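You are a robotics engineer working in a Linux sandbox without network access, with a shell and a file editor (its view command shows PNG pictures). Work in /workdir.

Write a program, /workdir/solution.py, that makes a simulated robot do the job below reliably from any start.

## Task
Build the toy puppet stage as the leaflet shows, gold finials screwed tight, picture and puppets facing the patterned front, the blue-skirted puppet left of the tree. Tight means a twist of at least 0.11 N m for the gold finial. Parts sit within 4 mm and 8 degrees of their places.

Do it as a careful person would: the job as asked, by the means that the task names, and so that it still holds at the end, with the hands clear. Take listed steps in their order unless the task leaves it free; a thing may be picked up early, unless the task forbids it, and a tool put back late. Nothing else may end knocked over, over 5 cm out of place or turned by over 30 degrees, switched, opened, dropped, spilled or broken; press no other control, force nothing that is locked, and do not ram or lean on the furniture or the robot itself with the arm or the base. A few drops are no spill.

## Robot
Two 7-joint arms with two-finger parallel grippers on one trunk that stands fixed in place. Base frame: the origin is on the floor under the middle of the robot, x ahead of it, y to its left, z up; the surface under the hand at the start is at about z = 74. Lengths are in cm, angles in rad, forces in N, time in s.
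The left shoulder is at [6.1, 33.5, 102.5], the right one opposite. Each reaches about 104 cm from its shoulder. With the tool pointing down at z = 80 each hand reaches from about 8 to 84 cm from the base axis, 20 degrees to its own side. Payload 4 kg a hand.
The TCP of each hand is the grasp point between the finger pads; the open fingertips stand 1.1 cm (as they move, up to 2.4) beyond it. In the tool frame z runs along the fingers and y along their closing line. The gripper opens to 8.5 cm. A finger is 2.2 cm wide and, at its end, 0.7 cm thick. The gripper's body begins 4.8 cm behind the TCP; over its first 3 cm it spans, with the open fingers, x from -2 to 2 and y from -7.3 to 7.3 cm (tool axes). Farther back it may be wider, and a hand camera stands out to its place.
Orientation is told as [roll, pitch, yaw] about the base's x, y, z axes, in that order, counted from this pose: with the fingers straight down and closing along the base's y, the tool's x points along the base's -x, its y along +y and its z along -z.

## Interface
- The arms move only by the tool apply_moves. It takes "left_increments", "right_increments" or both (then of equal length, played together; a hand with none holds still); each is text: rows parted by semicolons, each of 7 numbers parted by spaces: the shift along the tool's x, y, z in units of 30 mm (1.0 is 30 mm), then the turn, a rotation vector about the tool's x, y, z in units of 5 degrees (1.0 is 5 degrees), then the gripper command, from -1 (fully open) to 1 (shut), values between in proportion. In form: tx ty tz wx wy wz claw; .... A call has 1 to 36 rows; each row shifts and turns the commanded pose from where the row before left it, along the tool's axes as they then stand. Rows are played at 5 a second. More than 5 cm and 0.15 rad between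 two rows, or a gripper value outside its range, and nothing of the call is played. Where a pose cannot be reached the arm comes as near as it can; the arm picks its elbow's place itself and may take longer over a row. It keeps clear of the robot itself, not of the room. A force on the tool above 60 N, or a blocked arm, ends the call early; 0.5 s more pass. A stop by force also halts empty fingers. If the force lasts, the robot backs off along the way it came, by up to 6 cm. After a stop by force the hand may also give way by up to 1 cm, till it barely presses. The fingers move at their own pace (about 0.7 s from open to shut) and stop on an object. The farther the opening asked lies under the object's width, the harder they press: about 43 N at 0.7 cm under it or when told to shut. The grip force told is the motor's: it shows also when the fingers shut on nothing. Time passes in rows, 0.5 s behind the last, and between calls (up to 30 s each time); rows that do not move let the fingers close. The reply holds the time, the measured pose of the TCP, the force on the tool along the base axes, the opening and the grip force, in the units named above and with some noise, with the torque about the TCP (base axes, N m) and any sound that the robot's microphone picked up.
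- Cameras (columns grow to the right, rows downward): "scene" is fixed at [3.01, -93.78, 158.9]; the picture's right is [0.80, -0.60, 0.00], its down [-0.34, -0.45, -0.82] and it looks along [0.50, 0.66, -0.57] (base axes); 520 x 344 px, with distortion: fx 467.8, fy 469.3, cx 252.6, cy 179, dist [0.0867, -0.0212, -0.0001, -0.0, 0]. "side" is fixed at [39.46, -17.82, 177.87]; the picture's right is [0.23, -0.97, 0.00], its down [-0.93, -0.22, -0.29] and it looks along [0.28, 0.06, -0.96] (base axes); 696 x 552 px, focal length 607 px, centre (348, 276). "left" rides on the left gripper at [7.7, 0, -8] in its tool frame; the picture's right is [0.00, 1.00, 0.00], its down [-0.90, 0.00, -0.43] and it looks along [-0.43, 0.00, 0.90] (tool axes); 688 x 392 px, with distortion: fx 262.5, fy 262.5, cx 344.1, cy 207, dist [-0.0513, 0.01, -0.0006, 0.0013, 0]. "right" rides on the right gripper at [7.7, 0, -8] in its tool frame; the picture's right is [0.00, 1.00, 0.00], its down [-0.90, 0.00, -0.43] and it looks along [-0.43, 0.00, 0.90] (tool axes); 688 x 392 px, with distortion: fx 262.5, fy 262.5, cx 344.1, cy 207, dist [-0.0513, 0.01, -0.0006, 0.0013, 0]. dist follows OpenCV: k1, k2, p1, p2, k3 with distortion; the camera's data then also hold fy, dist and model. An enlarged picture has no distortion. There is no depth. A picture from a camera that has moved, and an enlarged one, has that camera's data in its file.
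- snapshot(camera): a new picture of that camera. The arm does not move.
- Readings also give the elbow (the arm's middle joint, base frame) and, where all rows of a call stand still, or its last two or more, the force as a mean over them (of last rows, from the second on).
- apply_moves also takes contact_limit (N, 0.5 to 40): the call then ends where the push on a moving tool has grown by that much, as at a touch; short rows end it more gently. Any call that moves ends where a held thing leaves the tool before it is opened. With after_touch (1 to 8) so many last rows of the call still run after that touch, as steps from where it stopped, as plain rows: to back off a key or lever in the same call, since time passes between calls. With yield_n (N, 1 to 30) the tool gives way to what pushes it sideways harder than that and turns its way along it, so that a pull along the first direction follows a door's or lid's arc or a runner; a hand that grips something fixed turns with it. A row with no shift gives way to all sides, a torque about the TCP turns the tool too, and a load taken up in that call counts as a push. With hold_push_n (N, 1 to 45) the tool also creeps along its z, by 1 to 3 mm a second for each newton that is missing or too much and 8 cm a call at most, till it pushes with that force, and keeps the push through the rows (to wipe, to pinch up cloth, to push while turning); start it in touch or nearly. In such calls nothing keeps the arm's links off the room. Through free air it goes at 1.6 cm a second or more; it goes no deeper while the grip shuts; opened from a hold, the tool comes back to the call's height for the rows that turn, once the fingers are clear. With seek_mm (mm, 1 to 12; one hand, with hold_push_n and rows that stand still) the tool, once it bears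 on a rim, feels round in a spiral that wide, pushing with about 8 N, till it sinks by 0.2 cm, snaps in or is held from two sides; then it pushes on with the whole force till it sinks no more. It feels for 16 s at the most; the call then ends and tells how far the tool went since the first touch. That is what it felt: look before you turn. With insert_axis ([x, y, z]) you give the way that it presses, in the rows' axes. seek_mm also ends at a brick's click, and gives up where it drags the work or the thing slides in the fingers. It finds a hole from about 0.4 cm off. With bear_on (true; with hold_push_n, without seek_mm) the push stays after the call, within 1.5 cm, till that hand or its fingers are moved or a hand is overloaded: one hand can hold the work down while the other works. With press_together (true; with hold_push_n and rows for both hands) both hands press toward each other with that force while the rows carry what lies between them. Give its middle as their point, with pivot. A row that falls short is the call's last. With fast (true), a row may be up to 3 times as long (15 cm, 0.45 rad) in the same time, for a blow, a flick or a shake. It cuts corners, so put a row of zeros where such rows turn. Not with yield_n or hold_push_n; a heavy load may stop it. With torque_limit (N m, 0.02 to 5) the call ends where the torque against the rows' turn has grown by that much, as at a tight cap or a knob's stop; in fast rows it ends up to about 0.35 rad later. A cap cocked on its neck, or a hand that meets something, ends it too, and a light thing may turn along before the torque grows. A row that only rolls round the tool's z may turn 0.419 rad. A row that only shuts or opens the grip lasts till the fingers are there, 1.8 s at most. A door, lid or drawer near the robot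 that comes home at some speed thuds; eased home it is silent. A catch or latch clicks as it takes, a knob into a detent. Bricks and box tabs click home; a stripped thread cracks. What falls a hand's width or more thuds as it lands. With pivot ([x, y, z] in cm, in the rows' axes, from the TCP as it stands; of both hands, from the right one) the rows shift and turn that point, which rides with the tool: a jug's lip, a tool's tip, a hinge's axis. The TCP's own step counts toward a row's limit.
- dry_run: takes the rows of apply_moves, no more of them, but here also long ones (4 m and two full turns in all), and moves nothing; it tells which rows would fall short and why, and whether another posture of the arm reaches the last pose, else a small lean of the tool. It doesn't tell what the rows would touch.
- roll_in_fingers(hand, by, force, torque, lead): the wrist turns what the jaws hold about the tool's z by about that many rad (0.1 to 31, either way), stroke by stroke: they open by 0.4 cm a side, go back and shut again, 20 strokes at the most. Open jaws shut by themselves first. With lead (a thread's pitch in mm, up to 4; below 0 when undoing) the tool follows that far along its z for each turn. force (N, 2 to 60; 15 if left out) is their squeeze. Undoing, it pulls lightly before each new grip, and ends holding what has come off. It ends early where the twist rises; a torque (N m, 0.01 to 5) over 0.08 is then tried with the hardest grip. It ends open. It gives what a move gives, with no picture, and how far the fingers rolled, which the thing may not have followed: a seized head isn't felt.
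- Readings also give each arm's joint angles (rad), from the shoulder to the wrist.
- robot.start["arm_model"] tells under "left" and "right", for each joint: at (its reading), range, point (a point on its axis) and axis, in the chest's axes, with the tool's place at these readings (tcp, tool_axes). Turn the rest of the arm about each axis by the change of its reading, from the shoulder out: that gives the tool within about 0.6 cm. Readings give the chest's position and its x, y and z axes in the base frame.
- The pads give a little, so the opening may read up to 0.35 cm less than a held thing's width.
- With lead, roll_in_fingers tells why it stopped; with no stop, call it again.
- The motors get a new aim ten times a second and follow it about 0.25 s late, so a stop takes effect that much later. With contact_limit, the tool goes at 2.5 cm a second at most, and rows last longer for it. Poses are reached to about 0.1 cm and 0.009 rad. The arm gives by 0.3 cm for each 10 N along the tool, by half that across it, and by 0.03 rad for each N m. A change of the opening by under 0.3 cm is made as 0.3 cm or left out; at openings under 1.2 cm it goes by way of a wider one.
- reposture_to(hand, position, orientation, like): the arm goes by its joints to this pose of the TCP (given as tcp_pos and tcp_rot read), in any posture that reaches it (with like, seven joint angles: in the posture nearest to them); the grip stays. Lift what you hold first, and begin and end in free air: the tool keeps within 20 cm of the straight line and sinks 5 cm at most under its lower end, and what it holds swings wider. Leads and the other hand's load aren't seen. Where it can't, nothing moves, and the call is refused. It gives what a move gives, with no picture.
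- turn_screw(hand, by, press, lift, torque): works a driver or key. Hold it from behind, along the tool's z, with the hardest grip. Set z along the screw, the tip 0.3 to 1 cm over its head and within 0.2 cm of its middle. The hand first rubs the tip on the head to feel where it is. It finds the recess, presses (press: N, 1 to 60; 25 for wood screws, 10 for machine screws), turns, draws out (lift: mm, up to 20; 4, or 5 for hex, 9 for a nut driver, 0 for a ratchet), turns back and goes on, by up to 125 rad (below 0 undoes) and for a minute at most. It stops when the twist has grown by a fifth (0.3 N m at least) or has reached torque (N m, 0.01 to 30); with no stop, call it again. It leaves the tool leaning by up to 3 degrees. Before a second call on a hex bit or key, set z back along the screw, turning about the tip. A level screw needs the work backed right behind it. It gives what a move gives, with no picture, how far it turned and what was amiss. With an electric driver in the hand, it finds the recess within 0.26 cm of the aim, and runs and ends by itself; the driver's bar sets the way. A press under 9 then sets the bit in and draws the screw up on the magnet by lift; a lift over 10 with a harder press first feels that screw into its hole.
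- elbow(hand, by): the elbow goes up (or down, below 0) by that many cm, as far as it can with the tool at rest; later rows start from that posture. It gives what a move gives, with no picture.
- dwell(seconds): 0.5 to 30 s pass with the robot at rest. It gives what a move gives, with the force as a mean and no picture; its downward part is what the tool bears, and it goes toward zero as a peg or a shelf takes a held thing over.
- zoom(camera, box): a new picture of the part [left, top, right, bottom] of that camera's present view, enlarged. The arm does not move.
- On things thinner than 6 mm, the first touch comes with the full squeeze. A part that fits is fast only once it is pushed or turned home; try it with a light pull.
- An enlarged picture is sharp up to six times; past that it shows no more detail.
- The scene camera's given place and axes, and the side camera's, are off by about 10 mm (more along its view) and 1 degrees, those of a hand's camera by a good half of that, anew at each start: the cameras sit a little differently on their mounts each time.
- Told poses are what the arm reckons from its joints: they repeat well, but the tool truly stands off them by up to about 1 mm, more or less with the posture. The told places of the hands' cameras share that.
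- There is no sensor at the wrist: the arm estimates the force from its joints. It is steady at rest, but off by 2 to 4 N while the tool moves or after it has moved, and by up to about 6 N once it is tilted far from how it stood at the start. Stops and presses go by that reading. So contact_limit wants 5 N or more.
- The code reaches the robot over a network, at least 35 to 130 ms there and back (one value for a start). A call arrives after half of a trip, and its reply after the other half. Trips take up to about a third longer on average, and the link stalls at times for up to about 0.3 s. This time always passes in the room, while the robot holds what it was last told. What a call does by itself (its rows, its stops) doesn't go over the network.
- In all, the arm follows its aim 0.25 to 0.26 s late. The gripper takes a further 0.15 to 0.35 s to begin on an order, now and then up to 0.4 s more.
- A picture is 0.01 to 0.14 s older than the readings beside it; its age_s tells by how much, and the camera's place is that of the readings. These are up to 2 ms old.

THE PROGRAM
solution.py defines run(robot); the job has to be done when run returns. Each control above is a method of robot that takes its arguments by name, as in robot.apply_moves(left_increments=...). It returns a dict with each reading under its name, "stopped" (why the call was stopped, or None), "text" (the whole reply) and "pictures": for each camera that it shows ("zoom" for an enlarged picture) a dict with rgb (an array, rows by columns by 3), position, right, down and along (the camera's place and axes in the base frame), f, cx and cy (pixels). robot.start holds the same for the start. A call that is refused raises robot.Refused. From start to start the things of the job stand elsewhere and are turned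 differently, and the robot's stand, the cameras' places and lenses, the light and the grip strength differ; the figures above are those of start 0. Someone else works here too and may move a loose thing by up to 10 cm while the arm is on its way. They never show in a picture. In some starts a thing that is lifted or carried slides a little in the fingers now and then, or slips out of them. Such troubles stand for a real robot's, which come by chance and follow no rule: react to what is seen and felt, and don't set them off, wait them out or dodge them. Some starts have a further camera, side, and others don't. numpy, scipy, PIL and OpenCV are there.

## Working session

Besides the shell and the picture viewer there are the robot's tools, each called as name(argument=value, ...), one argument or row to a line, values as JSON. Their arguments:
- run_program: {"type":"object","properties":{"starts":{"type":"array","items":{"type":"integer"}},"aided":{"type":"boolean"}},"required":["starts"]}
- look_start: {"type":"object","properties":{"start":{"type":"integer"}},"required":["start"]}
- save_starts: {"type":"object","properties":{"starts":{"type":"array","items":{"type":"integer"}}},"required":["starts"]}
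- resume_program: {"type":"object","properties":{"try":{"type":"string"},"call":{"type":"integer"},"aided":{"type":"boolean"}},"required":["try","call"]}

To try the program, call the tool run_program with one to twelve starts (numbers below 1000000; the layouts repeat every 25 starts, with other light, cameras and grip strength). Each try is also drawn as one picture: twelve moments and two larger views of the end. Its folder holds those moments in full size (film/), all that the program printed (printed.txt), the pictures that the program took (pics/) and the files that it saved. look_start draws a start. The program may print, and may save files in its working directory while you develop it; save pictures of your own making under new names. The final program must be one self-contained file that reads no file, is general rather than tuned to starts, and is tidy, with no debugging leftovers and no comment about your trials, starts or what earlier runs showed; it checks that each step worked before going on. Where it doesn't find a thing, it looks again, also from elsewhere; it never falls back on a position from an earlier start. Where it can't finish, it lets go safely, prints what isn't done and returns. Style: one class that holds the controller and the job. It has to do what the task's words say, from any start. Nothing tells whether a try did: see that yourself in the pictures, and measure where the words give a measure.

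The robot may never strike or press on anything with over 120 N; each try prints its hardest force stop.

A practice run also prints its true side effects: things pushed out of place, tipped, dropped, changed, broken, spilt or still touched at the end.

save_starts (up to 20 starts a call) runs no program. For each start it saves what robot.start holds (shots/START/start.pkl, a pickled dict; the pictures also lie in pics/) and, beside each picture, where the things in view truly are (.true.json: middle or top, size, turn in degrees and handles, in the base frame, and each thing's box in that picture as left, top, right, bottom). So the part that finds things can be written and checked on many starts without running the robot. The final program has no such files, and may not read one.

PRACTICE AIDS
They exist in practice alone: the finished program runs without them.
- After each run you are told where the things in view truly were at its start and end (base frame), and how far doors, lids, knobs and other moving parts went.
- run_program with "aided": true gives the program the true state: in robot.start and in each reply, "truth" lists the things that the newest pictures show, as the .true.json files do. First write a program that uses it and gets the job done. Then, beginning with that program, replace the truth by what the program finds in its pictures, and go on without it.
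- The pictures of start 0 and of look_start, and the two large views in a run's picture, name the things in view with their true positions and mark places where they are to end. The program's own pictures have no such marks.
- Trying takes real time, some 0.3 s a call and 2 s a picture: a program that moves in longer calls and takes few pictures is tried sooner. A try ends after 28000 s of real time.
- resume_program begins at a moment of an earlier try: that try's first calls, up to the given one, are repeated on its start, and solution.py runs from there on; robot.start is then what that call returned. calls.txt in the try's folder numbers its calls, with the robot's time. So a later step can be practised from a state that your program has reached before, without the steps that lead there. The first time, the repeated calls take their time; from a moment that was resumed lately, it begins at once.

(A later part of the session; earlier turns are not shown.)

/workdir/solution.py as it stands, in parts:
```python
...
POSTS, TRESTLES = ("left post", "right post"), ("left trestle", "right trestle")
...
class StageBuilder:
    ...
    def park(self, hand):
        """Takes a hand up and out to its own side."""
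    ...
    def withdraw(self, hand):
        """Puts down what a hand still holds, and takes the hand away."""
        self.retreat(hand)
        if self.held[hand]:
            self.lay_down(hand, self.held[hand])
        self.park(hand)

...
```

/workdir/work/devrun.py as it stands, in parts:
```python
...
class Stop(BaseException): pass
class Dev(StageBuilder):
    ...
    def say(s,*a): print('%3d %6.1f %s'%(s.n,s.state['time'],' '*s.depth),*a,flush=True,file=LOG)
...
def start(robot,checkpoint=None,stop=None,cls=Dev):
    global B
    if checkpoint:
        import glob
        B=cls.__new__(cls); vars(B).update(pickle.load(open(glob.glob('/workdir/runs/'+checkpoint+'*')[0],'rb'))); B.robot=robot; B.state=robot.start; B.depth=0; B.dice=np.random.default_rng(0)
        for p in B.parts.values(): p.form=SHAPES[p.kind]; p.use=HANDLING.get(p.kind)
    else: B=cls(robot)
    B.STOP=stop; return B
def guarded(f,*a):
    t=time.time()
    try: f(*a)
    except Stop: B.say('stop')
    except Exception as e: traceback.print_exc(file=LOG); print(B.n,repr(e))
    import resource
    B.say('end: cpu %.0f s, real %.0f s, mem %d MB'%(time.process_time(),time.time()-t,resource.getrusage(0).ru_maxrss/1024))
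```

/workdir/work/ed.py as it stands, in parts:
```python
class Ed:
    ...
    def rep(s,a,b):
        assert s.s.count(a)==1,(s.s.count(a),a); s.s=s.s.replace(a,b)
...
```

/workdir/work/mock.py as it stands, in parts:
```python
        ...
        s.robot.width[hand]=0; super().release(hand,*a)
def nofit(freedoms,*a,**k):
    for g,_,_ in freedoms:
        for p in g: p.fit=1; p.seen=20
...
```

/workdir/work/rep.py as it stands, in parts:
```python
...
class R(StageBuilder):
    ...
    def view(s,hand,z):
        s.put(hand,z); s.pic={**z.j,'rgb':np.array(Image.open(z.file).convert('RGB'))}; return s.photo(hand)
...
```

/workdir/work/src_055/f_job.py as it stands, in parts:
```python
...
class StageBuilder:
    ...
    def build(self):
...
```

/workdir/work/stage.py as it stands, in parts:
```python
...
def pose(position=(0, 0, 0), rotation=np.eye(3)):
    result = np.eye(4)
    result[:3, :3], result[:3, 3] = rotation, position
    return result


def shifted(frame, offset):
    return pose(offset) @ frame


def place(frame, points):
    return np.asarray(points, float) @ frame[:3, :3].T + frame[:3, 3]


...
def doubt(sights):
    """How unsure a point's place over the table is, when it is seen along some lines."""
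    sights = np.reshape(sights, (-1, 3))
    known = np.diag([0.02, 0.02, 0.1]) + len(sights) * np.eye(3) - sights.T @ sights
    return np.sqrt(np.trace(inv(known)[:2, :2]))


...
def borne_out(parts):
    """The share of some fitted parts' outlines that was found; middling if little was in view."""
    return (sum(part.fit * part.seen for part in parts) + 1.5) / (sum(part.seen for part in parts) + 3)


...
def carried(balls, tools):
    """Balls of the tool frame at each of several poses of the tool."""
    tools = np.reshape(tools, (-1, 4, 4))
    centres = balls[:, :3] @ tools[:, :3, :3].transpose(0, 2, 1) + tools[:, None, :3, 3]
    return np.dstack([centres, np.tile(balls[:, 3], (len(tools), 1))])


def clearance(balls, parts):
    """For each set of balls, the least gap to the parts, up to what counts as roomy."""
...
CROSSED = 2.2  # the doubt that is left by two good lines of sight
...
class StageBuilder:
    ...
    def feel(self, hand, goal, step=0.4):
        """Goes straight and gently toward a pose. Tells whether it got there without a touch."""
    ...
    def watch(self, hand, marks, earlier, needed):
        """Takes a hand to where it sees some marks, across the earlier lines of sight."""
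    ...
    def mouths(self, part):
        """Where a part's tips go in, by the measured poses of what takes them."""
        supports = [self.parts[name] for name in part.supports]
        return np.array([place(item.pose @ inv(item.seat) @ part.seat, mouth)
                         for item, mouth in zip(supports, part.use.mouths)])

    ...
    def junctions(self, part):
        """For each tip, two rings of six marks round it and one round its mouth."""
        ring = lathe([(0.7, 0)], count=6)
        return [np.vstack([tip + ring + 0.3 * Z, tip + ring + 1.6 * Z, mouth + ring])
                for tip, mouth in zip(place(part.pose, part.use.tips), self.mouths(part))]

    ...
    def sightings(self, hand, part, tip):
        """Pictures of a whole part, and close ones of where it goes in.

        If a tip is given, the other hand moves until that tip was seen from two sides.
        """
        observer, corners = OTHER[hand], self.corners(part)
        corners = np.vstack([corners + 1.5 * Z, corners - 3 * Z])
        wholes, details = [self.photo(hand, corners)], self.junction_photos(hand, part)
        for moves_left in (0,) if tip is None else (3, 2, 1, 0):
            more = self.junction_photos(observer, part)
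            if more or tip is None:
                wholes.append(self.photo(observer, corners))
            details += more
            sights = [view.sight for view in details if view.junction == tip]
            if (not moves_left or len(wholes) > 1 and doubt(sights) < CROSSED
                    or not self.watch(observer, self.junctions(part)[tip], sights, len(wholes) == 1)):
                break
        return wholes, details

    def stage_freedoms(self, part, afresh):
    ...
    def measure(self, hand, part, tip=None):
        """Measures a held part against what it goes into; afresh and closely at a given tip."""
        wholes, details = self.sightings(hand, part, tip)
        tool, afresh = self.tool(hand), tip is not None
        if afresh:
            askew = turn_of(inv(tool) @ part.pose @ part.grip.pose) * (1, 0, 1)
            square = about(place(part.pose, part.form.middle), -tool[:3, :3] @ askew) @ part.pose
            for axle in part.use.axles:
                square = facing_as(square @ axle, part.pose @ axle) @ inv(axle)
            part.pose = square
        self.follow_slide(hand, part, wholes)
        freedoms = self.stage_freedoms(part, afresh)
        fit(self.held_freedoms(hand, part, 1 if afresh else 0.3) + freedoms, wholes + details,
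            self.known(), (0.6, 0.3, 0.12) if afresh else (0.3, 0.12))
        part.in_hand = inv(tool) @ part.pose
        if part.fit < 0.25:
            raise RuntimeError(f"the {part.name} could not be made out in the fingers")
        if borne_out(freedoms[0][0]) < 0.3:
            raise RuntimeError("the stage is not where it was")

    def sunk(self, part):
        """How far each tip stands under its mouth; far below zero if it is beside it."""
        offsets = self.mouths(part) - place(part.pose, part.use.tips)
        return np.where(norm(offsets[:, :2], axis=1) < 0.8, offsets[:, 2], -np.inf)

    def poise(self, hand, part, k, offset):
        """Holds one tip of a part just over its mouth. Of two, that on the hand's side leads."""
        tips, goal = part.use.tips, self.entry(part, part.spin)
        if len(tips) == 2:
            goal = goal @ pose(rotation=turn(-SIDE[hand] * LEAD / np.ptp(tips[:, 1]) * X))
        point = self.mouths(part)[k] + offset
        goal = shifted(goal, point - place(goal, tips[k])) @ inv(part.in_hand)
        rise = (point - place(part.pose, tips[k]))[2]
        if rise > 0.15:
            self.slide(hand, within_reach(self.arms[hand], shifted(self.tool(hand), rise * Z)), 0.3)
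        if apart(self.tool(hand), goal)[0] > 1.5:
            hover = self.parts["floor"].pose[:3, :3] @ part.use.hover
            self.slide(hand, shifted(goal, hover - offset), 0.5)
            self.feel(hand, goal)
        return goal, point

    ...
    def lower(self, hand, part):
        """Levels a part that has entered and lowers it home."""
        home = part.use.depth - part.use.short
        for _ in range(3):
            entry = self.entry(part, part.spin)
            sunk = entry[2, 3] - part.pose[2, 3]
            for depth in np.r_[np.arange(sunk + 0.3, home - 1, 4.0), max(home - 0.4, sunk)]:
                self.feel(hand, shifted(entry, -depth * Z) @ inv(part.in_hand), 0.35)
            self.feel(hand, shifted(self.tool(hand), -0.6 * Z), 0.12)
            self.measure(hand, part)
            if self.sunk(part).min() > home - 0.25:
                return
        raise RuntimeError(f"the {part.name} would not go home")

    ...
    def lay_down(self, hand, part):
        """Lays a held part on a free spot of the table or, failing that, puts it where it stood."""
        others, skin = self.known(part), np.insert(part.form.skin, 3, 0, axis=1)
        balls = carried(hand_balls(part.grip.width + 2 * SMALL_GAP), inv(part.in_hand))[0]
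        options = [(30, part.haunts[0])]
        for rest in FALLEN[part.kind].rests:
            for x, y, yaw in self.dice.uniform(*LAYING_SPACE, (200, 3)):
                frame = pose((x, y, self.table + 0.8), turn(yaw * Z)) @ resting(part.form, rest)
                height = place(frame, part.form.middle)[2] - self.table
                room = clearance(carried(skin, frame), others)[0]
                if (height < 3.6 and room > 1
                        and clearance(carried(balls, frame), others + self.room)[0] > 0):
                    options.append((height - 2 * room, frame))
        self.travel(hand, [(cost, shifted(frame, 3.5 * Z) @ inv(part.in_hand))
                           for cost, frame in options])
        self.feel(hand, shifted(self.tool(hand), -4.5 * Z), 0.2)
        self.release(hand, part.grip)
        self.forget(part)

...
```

```bash
cd /workdir/work; export OMP_NUM_THREADS=1 OPENBLAS_NUM_THREADS=1; grep -n "^def clearance" -A22 src/*.py; cat > e1.py <<'EOF'
from ed import *
with Ed('src/f_job.py') as e:
    e.rep('''            sights = [view.sight for view in details if view.junction == tip]
            if (not moves_left or len(wholes) > 1 and doubt(sights) < CROSSED
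                    or not self.watch(observer, self.junctions(part)[tip], sights, len(wholes) == 1)):
                break
''','''            sights = [view.sight for view in details if view.junction == tip]
            unseen = not any(view.junction == tip and view.hand == observer for view in details)
            if (not moves_left or not unseen and doubt(sights) < CROSSED
                    or not self.watch(observer, self.junctions(part)[tip], sights, unseen)):
                break
''')
    e.rep('''            raise RuntimeError("the stage is not where it was")

''','''            raise RuntimeError("the stage is not where it was")
        for support in (self.parts[name] for name in part.supports):
            support.done = borne_out([support]) > 0.2
            if not support.done:
                raise RuntimeError(f"the {support.name} is not where it was")

''')
    e.rep('''    def poise(self, hand, part, k, offset):''','''    def splay(self, part):
        """How much farther apart than they should the supports of a part stand."""
        return norm(np.ptp(self.mouths(part), axis=0)) - norm(np.ptp(part.use.mouths, axis=0))

    def poise(self, hand, part, k, offset):''')
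    e.rep('''        """Levels a part that has entered and lowers it home."""''','''        """Levels a part that has entered and lowers it home, looking on the way if that is long."""''')
    e.rep('''                self.feel(hand, shifted(entry, -depth * Z) @ inv(part.in_hand), 0.35)
''','''                self.feel(hand, shifted(entry, -depth * Z) @ inv(part.in_hand), 0.35)
                if 3 < depth < home - 4:
                    self.measure(hand, part)
                    if self.splay(part) > 0.6:
                        raise RuntimeError(f"the {part.name} wedges its supports apart")
''')
    e.rep('''        """Lays a held part on a free spot of the table or, failing that, puts it where it stood."""''',
'''        """Lays a held part on a free spot of the table. Failing that, it puts the part where it
        stood or, at last, sets it on its edge as low as the hand allows."""''')
    e.rep('''                room = clearance(carried(skin, frame), others)[0]
                if (height < 3.6 and room > 1
                        and clearance(carried(balls, frame), others + self.room)[0] > 0):
                    options.append((height - 2 * room, frame))
''','''                room = min(clearance(carried(skin, frame), others)[0], 10)
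                if room > 1 and clearance(carried(balls, frame), others + self.room)[0] > 0:
                    options.append((height * (1 if height < 3.6 else 12) - 2 * room, frame))
''')
EOF
python3 e1.py && sh mk.sh && awk 'length>104' stage.py; sed -i 's/^def nofit/def nofit/' mock.py; cat full_wrapper.py | head -80
```

```text
src/d_arm.py:156:def clearance(balls, parts):
src/d_arm.py-157-    """For each set of balls, the least gap to the parts, up to what counts as roomy."""
src/d_arm.py-158-    centres, radii = balls[..., :3].reshape(-1, 3), balls[..., 3].ravel()
src/d_arm.py-159-    gaps = np.full(len(radii), ROOMY)
src/d_arm.py-160-    for part in parts:
src/d_arm.py-161-        local, form = place(inv(part.pose), centres), part.form
src/d_arm.py-162-        outside = np.maximum(form.low.min(0) - local, local - form.high.max(0)).max(1)
src/d_arm.py-163-        near = outside - radii < gaps
src/d_arm.py-164-        if near.any():
src/d_arm.py-165-            gaps[near] = np.minimum(gaps[near], distance(form, local[near]) - radii[near])
src/d_arm.py-166-    return gaps.reshape(balls.shape[:-1]).min(-1)
src/d_arm.py-167-
src/d_arm.py-168-
src/d_arm.py-169-def ball_gap(balls, others):
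src/d_arm.py-170-    """For each set of balls, the least gap to some other balls."""
src/d_arm.py-171-    spans = (balls[..., :3] ** 2).sum(-1)[..., None] + (others[:, :3] ** 2).sum(1)
src/d_arm.py-172-    spans = np.sqrt(np.maximum(spans - 2 * balls[..., :3] @ others[:, :3].T, 0))
src/d_arm.py-173-    return (spans - balls[..., 3:] - others[:, 3]).min((-1, -2))
src/d_arm.py-174-
src/d_arm.py-175-
src/d_arm.py-176-def paced(path, gaps, longest):
src/d_arm.py-177-    """One pose a row along a path, slowly at its ends and where things are near."""
src/d_arm.py-178-    lengths, angles = apart(path[:-1], path[1:])
import sys; sys.path.insert(0,'/workdir/work')
from devrun import *
def run(robot):
    b=start(robot)
    guarded(b.build)
```

```bash
cd /workdir/work; export OMP_NUM_THREADS=1 OPENBLAS_NUM_THREADS=1; grep -n "^ROOMY" src/*.py; python3 - <<'EOF'
from ed import *
with Ed('src/f_job.py') as e:
    e.rep("room = min(clearance(carried(skin, frame), others)[0], 10)","room = clearance(carried(skin, frame), others)[0]")
EOF
sh mk.sh; cat > lay3.py <<'EOF'
from mock import *
from builtins import print
class Lay(Mock):
    def enter(s,hand,part):
        if part.kind=='backdrop':
            part.haunts[0]=shifted(part.haunts[0],80*X)
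            if s.n%2 and getattr(s,'k',0)<s.n%5: s.k=getattr(s,'k',0)+1; part.passing=True
            raise RuntimeError('again')
        super().enter(hand,part)
    def lay_down(s,hand,part):
        t=time.process_time(); keep=s.forget; s.forget=lambda p:None
        try:
            super().lay_down(hand,part); print('  laid',part.name,hand,place(part.pose,part.form.middle).round(1),'tilt %.0f'%np.degrees(np.arccos(np.clip(part.pose[2,2],-1,1))),'%.1fs'%(time.process_time()-t),flush=True)
        finally: s.forget=keep
        raise KeyboardInterrupt
for n in eval(sys.argv[1]):
    m=Lay(n)
    try: m.build()
    except KeyboardInterrupt: pass
    print(n,m.held['left'],m.held['right'] and 'HELD',flush=True)
EOF
(python3 lay3.py "[12,1,3,4,6,7]" > m0.txt & python3 lay3.py "[9,13,17,19,20,23]" > m1.txt; wait); grep -v "TROUBLE again" m0.txt m1.txt | cut -c1-200; cat devrun.py
```

```text
src/d_arm.py:5:ROOMY = 4.0
m0.txt:  laid backdrop right [52.8 18.7 78.8] tilt 50 1.2s
m0.txt:12 None None
m0.txt:  laid backdrop right [61.8 28.1 78.8] tilt 50 1.3s
m0.txt:1 None None
m0.txt:   TROUBLE the right hand has no clear way travel<reach_for<grasp<grasp<hand_over<install
m0.txt:   TROUBLE the left hand has no clear way travel<reach_for<grasp<grasp<hand_over<install
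m0.txt:   TROUBLE the left hand has no clear way travel<reach_for<grasp<grasp<hand_over<install
m0.txt:  laid backdrop right [50.7  1.  78.8] tilt 50 1.4s
m0.txt:3 None None
m0.txt:  laid backdrop right [52.8 18.7 78.8] tilt 50 1.4s
m0.txt:4 None None
m0.txt:   !! falls short right [ 0.101  1.408 -0.     0.326 -0.677  2.033  0.967]
m0.txt:  laid backdrop right [52.5 -7.5 78.8] tilt 50 1.1s
m0.txt:6 None None
m0.txt:   TROUBLE the right hand has no clear way travel<reach_for<grasp<grasp<hand_over<install
m0.txt:  laid backdrop right [55.5 27.1 78.8] tilt 50 1.2s
m0.txt:7 None None
m1.txt:  laid backdrop right [57.6 26.3 78.8] tilt 50 1.3s
m1.txt:9 None None
m1.txt:  laid backdrop right [50.8 23.2 78.8] tilt 50 1.2s
m1.txt:13 None None
m1.txt:  laid backdrop right [53.2 -1.8 78.8] tilt 50 1.1s
m1.txt:17 None None
m1.txt:  laid backdrop right [52.5  1.  78.8] tilt 50 1.3s
m1.txt:19 None None
m1.txt:  laid backdrop right [52.8 18.7 78.8] tilt 50 1.3s
m1.txt:20 None None
m1.txt:  laid backdrop right [51.8  6.2 78.8] tilt 50 1.3s
m1.txt:23 None None
"""development wrapper: logs, overlays, truth comparison, checkpoints"""
import os
os.environ['OMP_NUM_THREADS']=os.environ['OPENBLAS_NUM_THREADS']='1'
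import sys,time,pickle,traceback,functools
import stage
from off import *
cv2.setNumThreads(1)
LOG=open('log.txt','w'); B=None; OVERLAY=True; _fit=stage.fit
def rel(T):
    f=B.parts['floor'].pose; T=T if f is None else inv(f)@T
    return '%s %s'%(T[:3,3].round(2),np.degrees(turn_of(T)).round(1))
def vs_truth(p):
    if not B.truth or p.pose is None: return ''
    c=place(p.pose,p.form.middle); best=None
    for t in B.truth:
        if KIND.get(t['name'],[0])[0]==p.kind:
            d=c-np.array(t['centre'])
            if best is None or norm(d)<norm(best[0]): best=d,t
    if not best: return ' (no truth)'
    d,t=best; return ' err %s yaw %.0f tilt %.0f/%s'%(d.round(2),(np.degrees(heading(p.pose))-t['yaw']-90+90)%180-90,np.degrees(np.arccos(min(1,p.pose[2,2]))),t['tilt'])
def fit(freedoms,views,parts,*a,**k):
    if traceback.extract_stack()[-2].name=='trial': return _fit(freedoms,views,parts,*a,**k)
    before={p.name:p.pose.copy() for g,_,_ in freedoms for p in g}; who=traceback.extract_stack()[-2].name; heads=[]
    rec=dict(who=who,views=[v.n for v in views],freedoms=[([p.name for p in g],f.copy(),np.array(sp)) for g,f,sp in freedoms],poses={p.name:p.pose.copy() for p in parts},kinds={p.name:p.kind for p in parts},args=a[:1],truth=B.truth,tools={h:B.tool(h) for h in HANDS})
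    r=_fit(freedoms,views,parts,*a,**k)
    rec['after']={p.name:p.pose.copy() for p in parts}; pickle.dump(rec,open('views/f%03d_%s.pkl'%(B.n,who),'wb'))
    for g,_,_ in freedoms:
        p=g[0] if len(g)==1 else next((q for q in g if q.base is None),g[0])
        if p not in heads: heads.append(p)
    for p in heads:
        m=p.form.middle; B.say('fit/%s %s: fit %.2f seen %.0f moved %s %s%s'%(who,p.name,p.fit,p.seen,(place(p.pose,m)-place(before[p.name],m)).round(2),np.degrees(turn_of(p.pose@inv(before[p.name]))).round(1),vs_truth(p)))
    if OVERLAY:
        ims=[]
        for v in views:
            v.rgb=np.uint8(np.clip(v.image*B.grey[v.hand],0,255)); ims.append(draw(v,[p for p in parts if in_view(p,v)],parts)); del v.rgb
        H=max(i.shape[0] for i in ims); W=max(i.shape[1] for i in ims); ims=[np.pad(i,((0,H-i.shape[0]),(0,W-i.shape[1]),(0,0))) for i in ims]; cols=2 if len(ims)<5 else 3
        while len(ims)%cols and len(ims)>1: ims.append(ims[0]*0)
        cv2.imwrite('o%03d_%s_%s.jpg'%(B.n,who,heads[0].name.replace(' ','_')),np.vstack([np.hstack(ims[i:i+cols]) for i in range(0,len(ims),cols)]),[1,85])
    return r
stage.fit=fit
_trial=stage.trial
def trial(part,frame,*a):
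    g=_trial(part,frame,*a); who=traceback.extract_stack()[-2].name
    if who in('examine','fitted'): B.trials.append(g)
    elif who!='guesses':
        m=part.form.middle; B.say('trial/%s %s %.2f fit %.2f at %s %s'%(who,part.name,g.score,g.fit,(place(g.pose,m)-place(part.pose,m)).round(2),np.degrees(turn_of(g.pose@inv(part.pose))).round(0)))
    return g
stage.trial=trial
class Stop(BaseException): pass
class Dev(StageBuilder):
    n=0; truth=None; depth=0; STOP=None; VERB=True
    def say(s,*a): print('%3d %6.1f %s'%(s.n,s.state['time'],' '*s.depth),*a,flush=True,file=LOG)
    def call(s,control,**k):
        s.n+=1
        try: return super().call(control,**k)
        finally:
            r=s.state
            if r.get('truth'): s.truth=r['truth']['things'] if isinstance(r['truth'],dict) else r['truth']
            if r.get('truth') and control=='zoom':
                kinds=[p.kind for p in s.held.values() if p]; vars(s).setdefault('places',{}); first=s.n<50
                for t in s.truth:
                    old=s.places.setdefault(t['name'],[])
                    if KIND.get(t['name'],[0])[0] not in kinds and all(norm(np.subtract(t['centre'],c))>.45 for c in old):
                        old.append(t['centre'])
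                        if not first: s.say('TRUTH',t['name'],t['centre'],t.get('yaw'),t.get('tilt'))
            extra=[l for l in r['text'].split('\n') if l and not l.startswith(('left','right','chest','time','truth','picture')) and 'picture' not in l]
            if control!='zoom' and (r['stopped'] or extra): s.say('  >',control,(r['stopped'] or '').split(';')[0].replace('the force on the tool changed by as much as was asked','touch'),extra if not r['stopped'] else [e for e in extra if r['stopped'] not in e],*[(h,r[h+'_ft_force']) for h in HANDS if h+'_increments' in k])
    def photo(s,hand,*a):
        v=super().photo(hand,*a); v.n=s.n; os.makedirs('views',exist_ok=True)
        pickle.dump(dict(hand=hand,pose=v.pose,f=v.f,cx=v.cx,cy=v.cy,cover=np.float16(v.cover[2::5,2::5]),grey=s.grey[hand],jpg=cv2.imencode('.jpg',np.uint8(np.clip(v.image*s.grey[hand]+.5,0,255)),[1,97,7,0x111111])[1]),open('views/%03d.pkl'%s.n,'wb')); return v
    def drive(s,hand,route):
        p=s.held[hand]; drops=vars(s).setdefault('drops',{})
        if not p or p.name not in drops: return super().drive(hand,route)
        k=drops.pop(p.name); poses=route.poses[:k+5]; steps=[inv(a)@b for a,b in zip([s.tool(hand),*poses],poses)]; op=1-2*(p.grip.width+1)/WIDEST
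        rows=[' '.join('%.5f'%v for v in(*T[:3,3]/3,*np.degrees(turn_of(T))/5,op if k<=i<k+3 else 1)) for i,T in enumerate(steps)]+['0 0 0 0 0 0 1']*3
        s.say('DROP',p.name,'at row',k); s.call('apply_moves',**{hand+'_increments':';'.join(rows)}); s.say('still held'); return False
    def save(s,tag):
        d={k:v for k,v in vars(s).items() if k not in('robot','missing')}; d['state']={k:v for k,v in s.state.items() if k!='pictures'}
        pickle.dump(d,open('c%03d_%s.pkl'%(s.n,tag.replace(' ','_')),'wb'))
def traced(name,after=None,save=False):
    f=getattr(StageBuilder,name,None)
    if f is None: return
    def g(s,*a,**k):
        tag=' '.join(x if isinstance(x,str) else x.name for x in a if isinstance(x,str) or hasattr(x,'name'))
        if save:
            s.save(name+'_'+tag)
            if s.STOP==name+' '+tag: raise Stop()
        if not after: s.say(name,tag)
        s.depth+=1
        try: r=f(s,*a,**k)
        finally: s.depth-=1
        if after: s.say(name,tag,after(s,r,*a))
        return r
    setattr(Dev,name,g)
def tips(s,r,hand,part,*a):
    F=s.parts['floor'].pose[:3,:3]; return 'tips-mouths %s part %s force %s'%(((place(part.pose,part.use.tips)-s.mouths(part))@F).round(2).tolist(),rel(part.pose),s.state[hand+'_ft_force'])
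for n in('install','screw','recover','inspect'): traced(n,save=True)
for n in('enter','lower','release','park','unwind','find','pick','withdraw','retreat','search','forget','rummage','hand_over','close_views','drag'): traced(n)
traced('measure',tips)
traced('choose_drag',lambda s,r,p:'%s at %s z %s shift %s'%(r[0],(p.pose@r[1].pose)[:3,3].round(1),(p.pose@r[1].pose)[:3,2].round(2),r[2].round(1)))
traced('choose_grip',lambda s,r,p,*a:r and '%s passing %s gap %.2f cost %.1f at %s z %s x %s'%(r.hand,r.passing,r.grip.gap,r.grip.cost,r.grip.pose[:3,3].round(1),r.grip.pose[:3,2].round(2),r.grip.pose[:3,0].round(1)))
traced('set_jaws',lambda s,r,h,o:'%.2f -> %.2f %s'%(o,s.state[h+'_opening'],s.state[h+'_ft_force']))
traced('watch',lambda s,r,h,spots,*a:(lambda d:'%s az %.0f el %.0f d %.0f'%(r,np.degrees(np.arctan2(d[1],d[0])),np.degrees(np.arcsin(d[2]/norm(d))),norm(d)))(s.camera(h)[:3,3]-spots.mean(0)))
traced('stroke',lambda s,r,h,p,sq,tools:'sq %.2f angle %.0f force %s'%(sq,np.degrees((len(tools)-1)*STROKE_STEP),s.state[h+'_ft_force']))
def flute_note(s,r,h,p):
    old=vars(s).get('ripple'); s.ripple=r; t=[t for t in s.truth or [] if t['name']=='gold finial' and norm(np.subtract(t['centre'],p.pose[:3,3]))<3]
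    return 'turned %.0f'%np.degrees(p.turned-THREAD)+('' if old is None else ' phase %.1f coh %.2f'%(np.degrees(np.angle(np.vdot(old,r)))/FLUTES,abs(np.vdot(old,r))/norm(old)/norm(r)))+''.join(' TRUE z %.1f yaw %s'%(u['centre'][2],u['yaw']) for u in t)
traced('flutes',flute_note)
def note(*a):
    e=sys.exc_info()[1]
    if e is not None: B.say('TROUBLE',e,'<'.join(f.name for f in traceback.extract_tb(e.__traceback__)[::-1] if f.name!='g'))
    else: B.say('PRINT',*a)
    print(B.n,*a)
stage.print=note
traced('choose_stroke',lambda s,r,p,*a:'%s n %d z %s'%(r[0],len(r[2]),r[1].pose[:3,2].round(2)))
traced('guesses',lambda s,r,p,*a:' | '.join('%.2f %.2f (%.1f %.1f %.0f)'%(g.score,g.fit,*g.pose[:2,3],np.degrees(heading(g.pose))) for g in r))
traced('check',lambda s,r,h,p,*a:'sunk %s'%s.sunk(p).round(2)+'off %s'%(lambda D:(D[:3,3].round(2),np.degrees(turn_of(D)).round(1)))(inv(s.parts['floor'].pose@p.seat)@p.pose).__repr__())
_ex=StageBuilder.examine
def examine(s,part,frame):
    s.trials=[]; n0=s.n; s.save('examine_'+part.name); s.depth+=1
    try: _ex(s,part,frame)
    finally: s.depth-=1
    G=sorted(s.trials,key=lambda g:-(g.fit-.45)*g.seen); D=[]; s.trials=[]
    for x in G:
        if all(apart(x.pose,y.pose)[1]>.5 if part.kind!='finial' else x.pose[:3,2]@y.pose[:3,2]<.9 for y in D): D.append(x)
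    s.say('examine',part.name,'views %d-%d'%(n0+1,s.n),'n',len(G),'FOUND' if part.pose is not None else 'no',vs_truth(part),' | '.join('%.1f %.2f %.2f t%.0f'%((x.fit-.45)*x.seen,x.fit,x.score,np.degrees(np.arccos(np.clip(x.pose[2,2],-1,1)))) for x in D[:3]))
    pickle.dump(dict(frame=frame,views=s.last_views,pose=part.pose,truth=s.truth,best=G[0].pose),open('views/e%03d.pkl'%n0,'wb'))
Dev.examine=examine
_cv=Dev.close_views
def close_views(s,*a):
    V=_cv(s,*a); s.last_views=[v.n for v in V]; return V
Dev.close_views=close_views
traced('choose_takeover',None) if False else None
def start(robot,checkpoint=None,stop=None,cls=Dev):
    global B
    if checkpoint:
        import glob
        B=cls.__new__(cls); vars(B).update(pickle.load(open(glob.glob('/workdir/runs/'+checkpoint+'*')[0],'rb'))); B.robot=robot; B.state=robot.start; B.depth=0; B.dice=np.random.default_rng(0)
        for p in B.parts.values(): p.form=SHAPES[p.kind]; p.use=HANDLING.get(p.kind)
    else: B=cls(robot)
    B.STOP=stop; return B
def guarded(f,*a):
    t=time.time()
    try: f(*a)
    except Stop: B.say('stop')
    except Exception as e: traceback.print_exc(file=LOG); print(B.n,repr(e))
    import resource
    B.say('end: cpu %.0f s, real %.0f s, mem %d MB'%(time.process_time(),time.time()-t,resource.getrusage(0).ru_maxrss/1024))
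```

```bash
cd /workdir/work; export OMP_NUM_THREADS=1 OPENBLAS_NUM_THREADS=1; cat > wedge.py <<'EOF'
import sys; sys.path.insert(0,'/workdir/work')
from devrun import *
class W(Dev):
    def bad(s,part): return part.kind=='backdrop' and getattr(part,'goes',0)==1
    def mouths(s,part):
        M=super().mouths(part)
        if s.bad(part): M[0]+=.35*s.parts['floor'].pose[:3,0]
        return M
    def poise(s,hand,part,k,offset):
        if s.bad(part) and k==0 and offset[2]<.35: offset=offset-.6*s.parts['floor'].pose[:3,1]
        return super().poise(hand,part,k,offset)
    def splay(s,part):
        r=super().splay(part); s.say('SPLAY %.2f'%r,[round(float(borne_out([s.parts[p]])),2) for p in POSTS]); return r
    def lower(s,hand,part):
        super().lower(hand,part)
        if part.kind=='backdrop':
            s.say('HOME',part.goes,[(t['name'],t['centre'],t['tilt']) for t in s.truth if 'post' in t['name'] or 'backdrop' in t['name']])
            part.haunts[0]=shifted(part.haunts[0],80*X); s.withdraw(hand); s.park('left'); raise Stop()
def run(robot):
    b=start(robot,cls=W)
    guarded(b.build)
EOF
cp wedge.py ../solution.py; (nice python3 mock.py "range(25)" > m0.txt 2>&1 &)
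```

```text
(no output)
```

run_program(
  starts=[812,802,820],
  aided=true,
)

```text
start 812: the program ran to its end; ended at 350 s after 281 calls; force stops 0; side effects: stage backdrop on the floor; picture: runs/056_start812/film.png
truly, at the start (base frame, cm): stage floor middle [67.5, -11.0, 75.2], turned -99.0 degrees; grooved stage post middle [84.7, 24.5, 84.2], turned -86.0 degrees; black trestle middle [74.7, 23.8, 77.4], turned -86.0 degrees; grooved stage post middle [85.4, 14.5, 84.2], turned 94.0 degrees; black trestle middle [75.5, 13.8, 77.4], turned -86.0 degrees; painted backdrop middle [76.4, -47.5, 81.8], turned -93.0 degrees; carved gable middle [58.1, 2.7, 76.7], turned -122.0 degrees; green banana trunk middle [48.2, -36.2, 75.4], turned -117.0 degrees; blue-skirted little puppet middle [65.4, -54.9, 79.7], turned -93.0 degrees; leaf-shaped tree middle [66.2, -37.9, 80.0], turned -93.0 degrees; red-faced little puppet middle [65.7, -46.4, 79.7], turned -93.0 degrees; gold finial middle [62.2, 33.2, 75.5], turned -62.0 degrees; gold finial middle [59.9, 17.1, 75.5], turned -119.0 degrees
truly, at the end (base frame, cm): stage floor middle [67.5, -11.0, 75.2], turned -99.0 degrees; grooved stage post middle [77.6, 0.1, 77.2], turned -97.0 degrees; black trestle middle [74.7, 23.8, 77.4], turned -86.0 degrees; grooved stage post middle [68.7, -33.8, 77.2], turned 31.0 degrees; black trestle middle [75.5, 13.8, 77.4], turned -86.0 degrees; painted backdrop middle [32.9, 78.0, 7.4], turned 85.0 degrees; carved gable middle [58.1, 2.7, 76.7], turned -122.0 degrees; green banana trunk middle [48.2, -36.2, 75.4], turned -117.0 degrees; blue-skirted little puppet middle [65.4, -54.9, 79.7], turned -93.0 degrees; leaf-shaped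 tree middle [66.2, -37.9, 80.0], turned -93.0 degrees; red-faced little puppet middle [65.7, -46.4, 79.7], turned -93.0 degrees; gold finial middle [62.2, 33.2, 75.5], turned -62.0 degrees; gold finial middle [59.9, 17.1, 75.5], turned -119.0 degrees; figure holder middle [70.5, -47.2, 75.1], turned -93.0 degrees
191 the backdrop wedges its supports apart

start 802: the program ran to its end; ended at 356 s after 287 calls; force stops 0; side effects: stage backdrop on the floor; picture: runs/056_start802/film.png
truly, at the start (base frame, cm): stage floor middle [67.5, -11.0, 75.2], turned -99.0 degrees; grooved stage post middle [82.8, 21.0, 84.2], turned -104.0 degrees; black trestle middle [73.1, 23.5, 77.4], turned -104.0 degrees; grooved stage post middle [80.3, 11.3, 84.2], turned 76.0 degrees; black trestle middle [70.7, 13.8, 77.4], turned -104.0 degrees; painted backdrop middle [70.7, -47.9, 81.8], turned -102.0 degrees; carved gable middle [52.7, -5.1, 76.7], turned -99.0 degrees; green banana trunk middle [47.5, -32.6, 75.4], turned -107.0 degrees; blue-skirted little puppet middle [58.6, -53.5, 79.7], turned -102.0 degrees; leaf-shaped tree middle [62.1, -36.8, 80.0], turned -102.0 degrees; red-faced little puppet middle [60.3, -45.1, 79.7], turned -102.0 degrees; gold finial middle [61.9, 26.4, 75.5], turned -77.0 degrees; gold finial middle [54.9, 23.7, 75.5], turned -93.0 degrees; figure holder middle [64.8, -46.6, 75.1], turned -102.0 degrees; post holder middle [76.3, 17.5, 75.1], turned -104.0 degrees
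truly, at the end (base frame, cm): stage floor middle [67.5, -11.0, 75.2], turned -99.0 degrees; grooved stage post middle [73.7, 0.6, 84.4], turned -100.0 degrees; black trestle middle [73.1, 23.5, 77.4], turned -104.0 degrees; grooved stage post middle [69.7, -24.0, 84.4], turned 81.0 degrees; black trestle middle [70.7, 13.8, 77.4], turned -104.0 degrees; painted backdrop middle [40.4, 84.2, 0.2], turned 54.0 degrees; carved gable middle [52.7, -5.1, 76.7], turned -99.0 degrees; green banana trunk middle [47.5, -32.6, 75.4], turned -107.0 degrees; blue-skirted little puppet middle [58.6, -53.5, 79.7], turned -102.0 degrees; leaf-shaped tree middle [62.1, -36.8, 80.0], turned -102.0 degrees; red-faced little puppet middle [60.3, -45.1, 79.7], turned -102.0 degrees; gold finial middle [61.9, 26.4, 75.5], turned -77.0 degrees; gold finial middle [54.9, 23.7, 75.5], turned -93.0 degrees; figure holder middle [64.8, -46.6, 75.1], turned -102.0 degrees
199 the backdrop wedges its supports apart

start 820: the program ran to its end; ended at 364 s after 279 calls; force stops 0; side effects: stage backdrop on the floor; picture: runs/056_start820/film.png
truly, at the start (base frame, cm): stage floor middle [67.5, -11.0, 75.2], turned -99.0 degrees; grooved stage post middle [80.4, 21.3, 84.2], turned -82.0 degrees; black trestle middle [70.5, 20.0, 77.4], turned -82.0 degrees; grooved stage post middle [81.8, 11.4, 84.2], turned 98.0 degrees; black trestle middle [71.9, 10.0, 77.4], turned -82.0 degrees; painted backdrop middle [68.6, -43.3, 81.8], turned -81.0 degrees; carved gable middle [56.7, -4.3, 76.7], turned -88.0 degrees; green banana trunk middle [47.4, -32.0, 75.4], turned -102.0 degrees; blue-skirted little puppet middle [59.5, -52.9, 79.7], turned -81.0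 degrees; leaf-shaped tree middle [56.6, -36.2, 80.0], turned -81.0 degrees; red-faced little puppet middle [58.0, -44.6, 79.7], turned -81.0 degrees; gold finial middle [66.0, 30.3, 75.5], turned -78.0 degrees; gold finial middle [61.2, 26.1, 75.5], turned -124.0 degrees; post holder middle [75.6, 15.6, 75.1], turned -82.0 degrees
truly, at the end (base frame, cm): stage floor middle [67.5, -11.0, 75.2], turned -99.0 degrees; grooved stage post middle [72.9, 0.7, 86.1], turned -112.0 degrees; black trestle middle [70.5, 20.0, 77.4], turned -82.0 degrees; grooved stage post middle [68.7, -23.9, 86.1], turned 88.0 degrees; black trestle middle [71.9, 10.0, 77.4], turned -82.0 degrees; painted backdrop middle [36.3, 22.5, 0.2], turned -156.0 degrees; carved gable middle [56.7, -4.3, 76.7], turned -88.0 degrees; green banana trunk middle [47.4, -32.0, 75.4], turned -102.0 degrees; blue-skirted little puppet middle [59.5, -52.9, 79.7], turned -81.0 degrees; leaf-shaped tree middle [56.6, -36.2, 80.0], turned -81.0 degrees; red-faced little puppet middle [58.0, -44.6, 79.7], turned -81.0 degrees; gold finial middle [66.0, 30.3, 75.5], turned -78.0 degrees; gold finial middle [61.2, 26.1, 75.5], turned -124.0 degrees; figure holder middle [62.8, -44.3, 75.1], turned -81.0 degrees
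192 the backdrop wedges its supports apart
```

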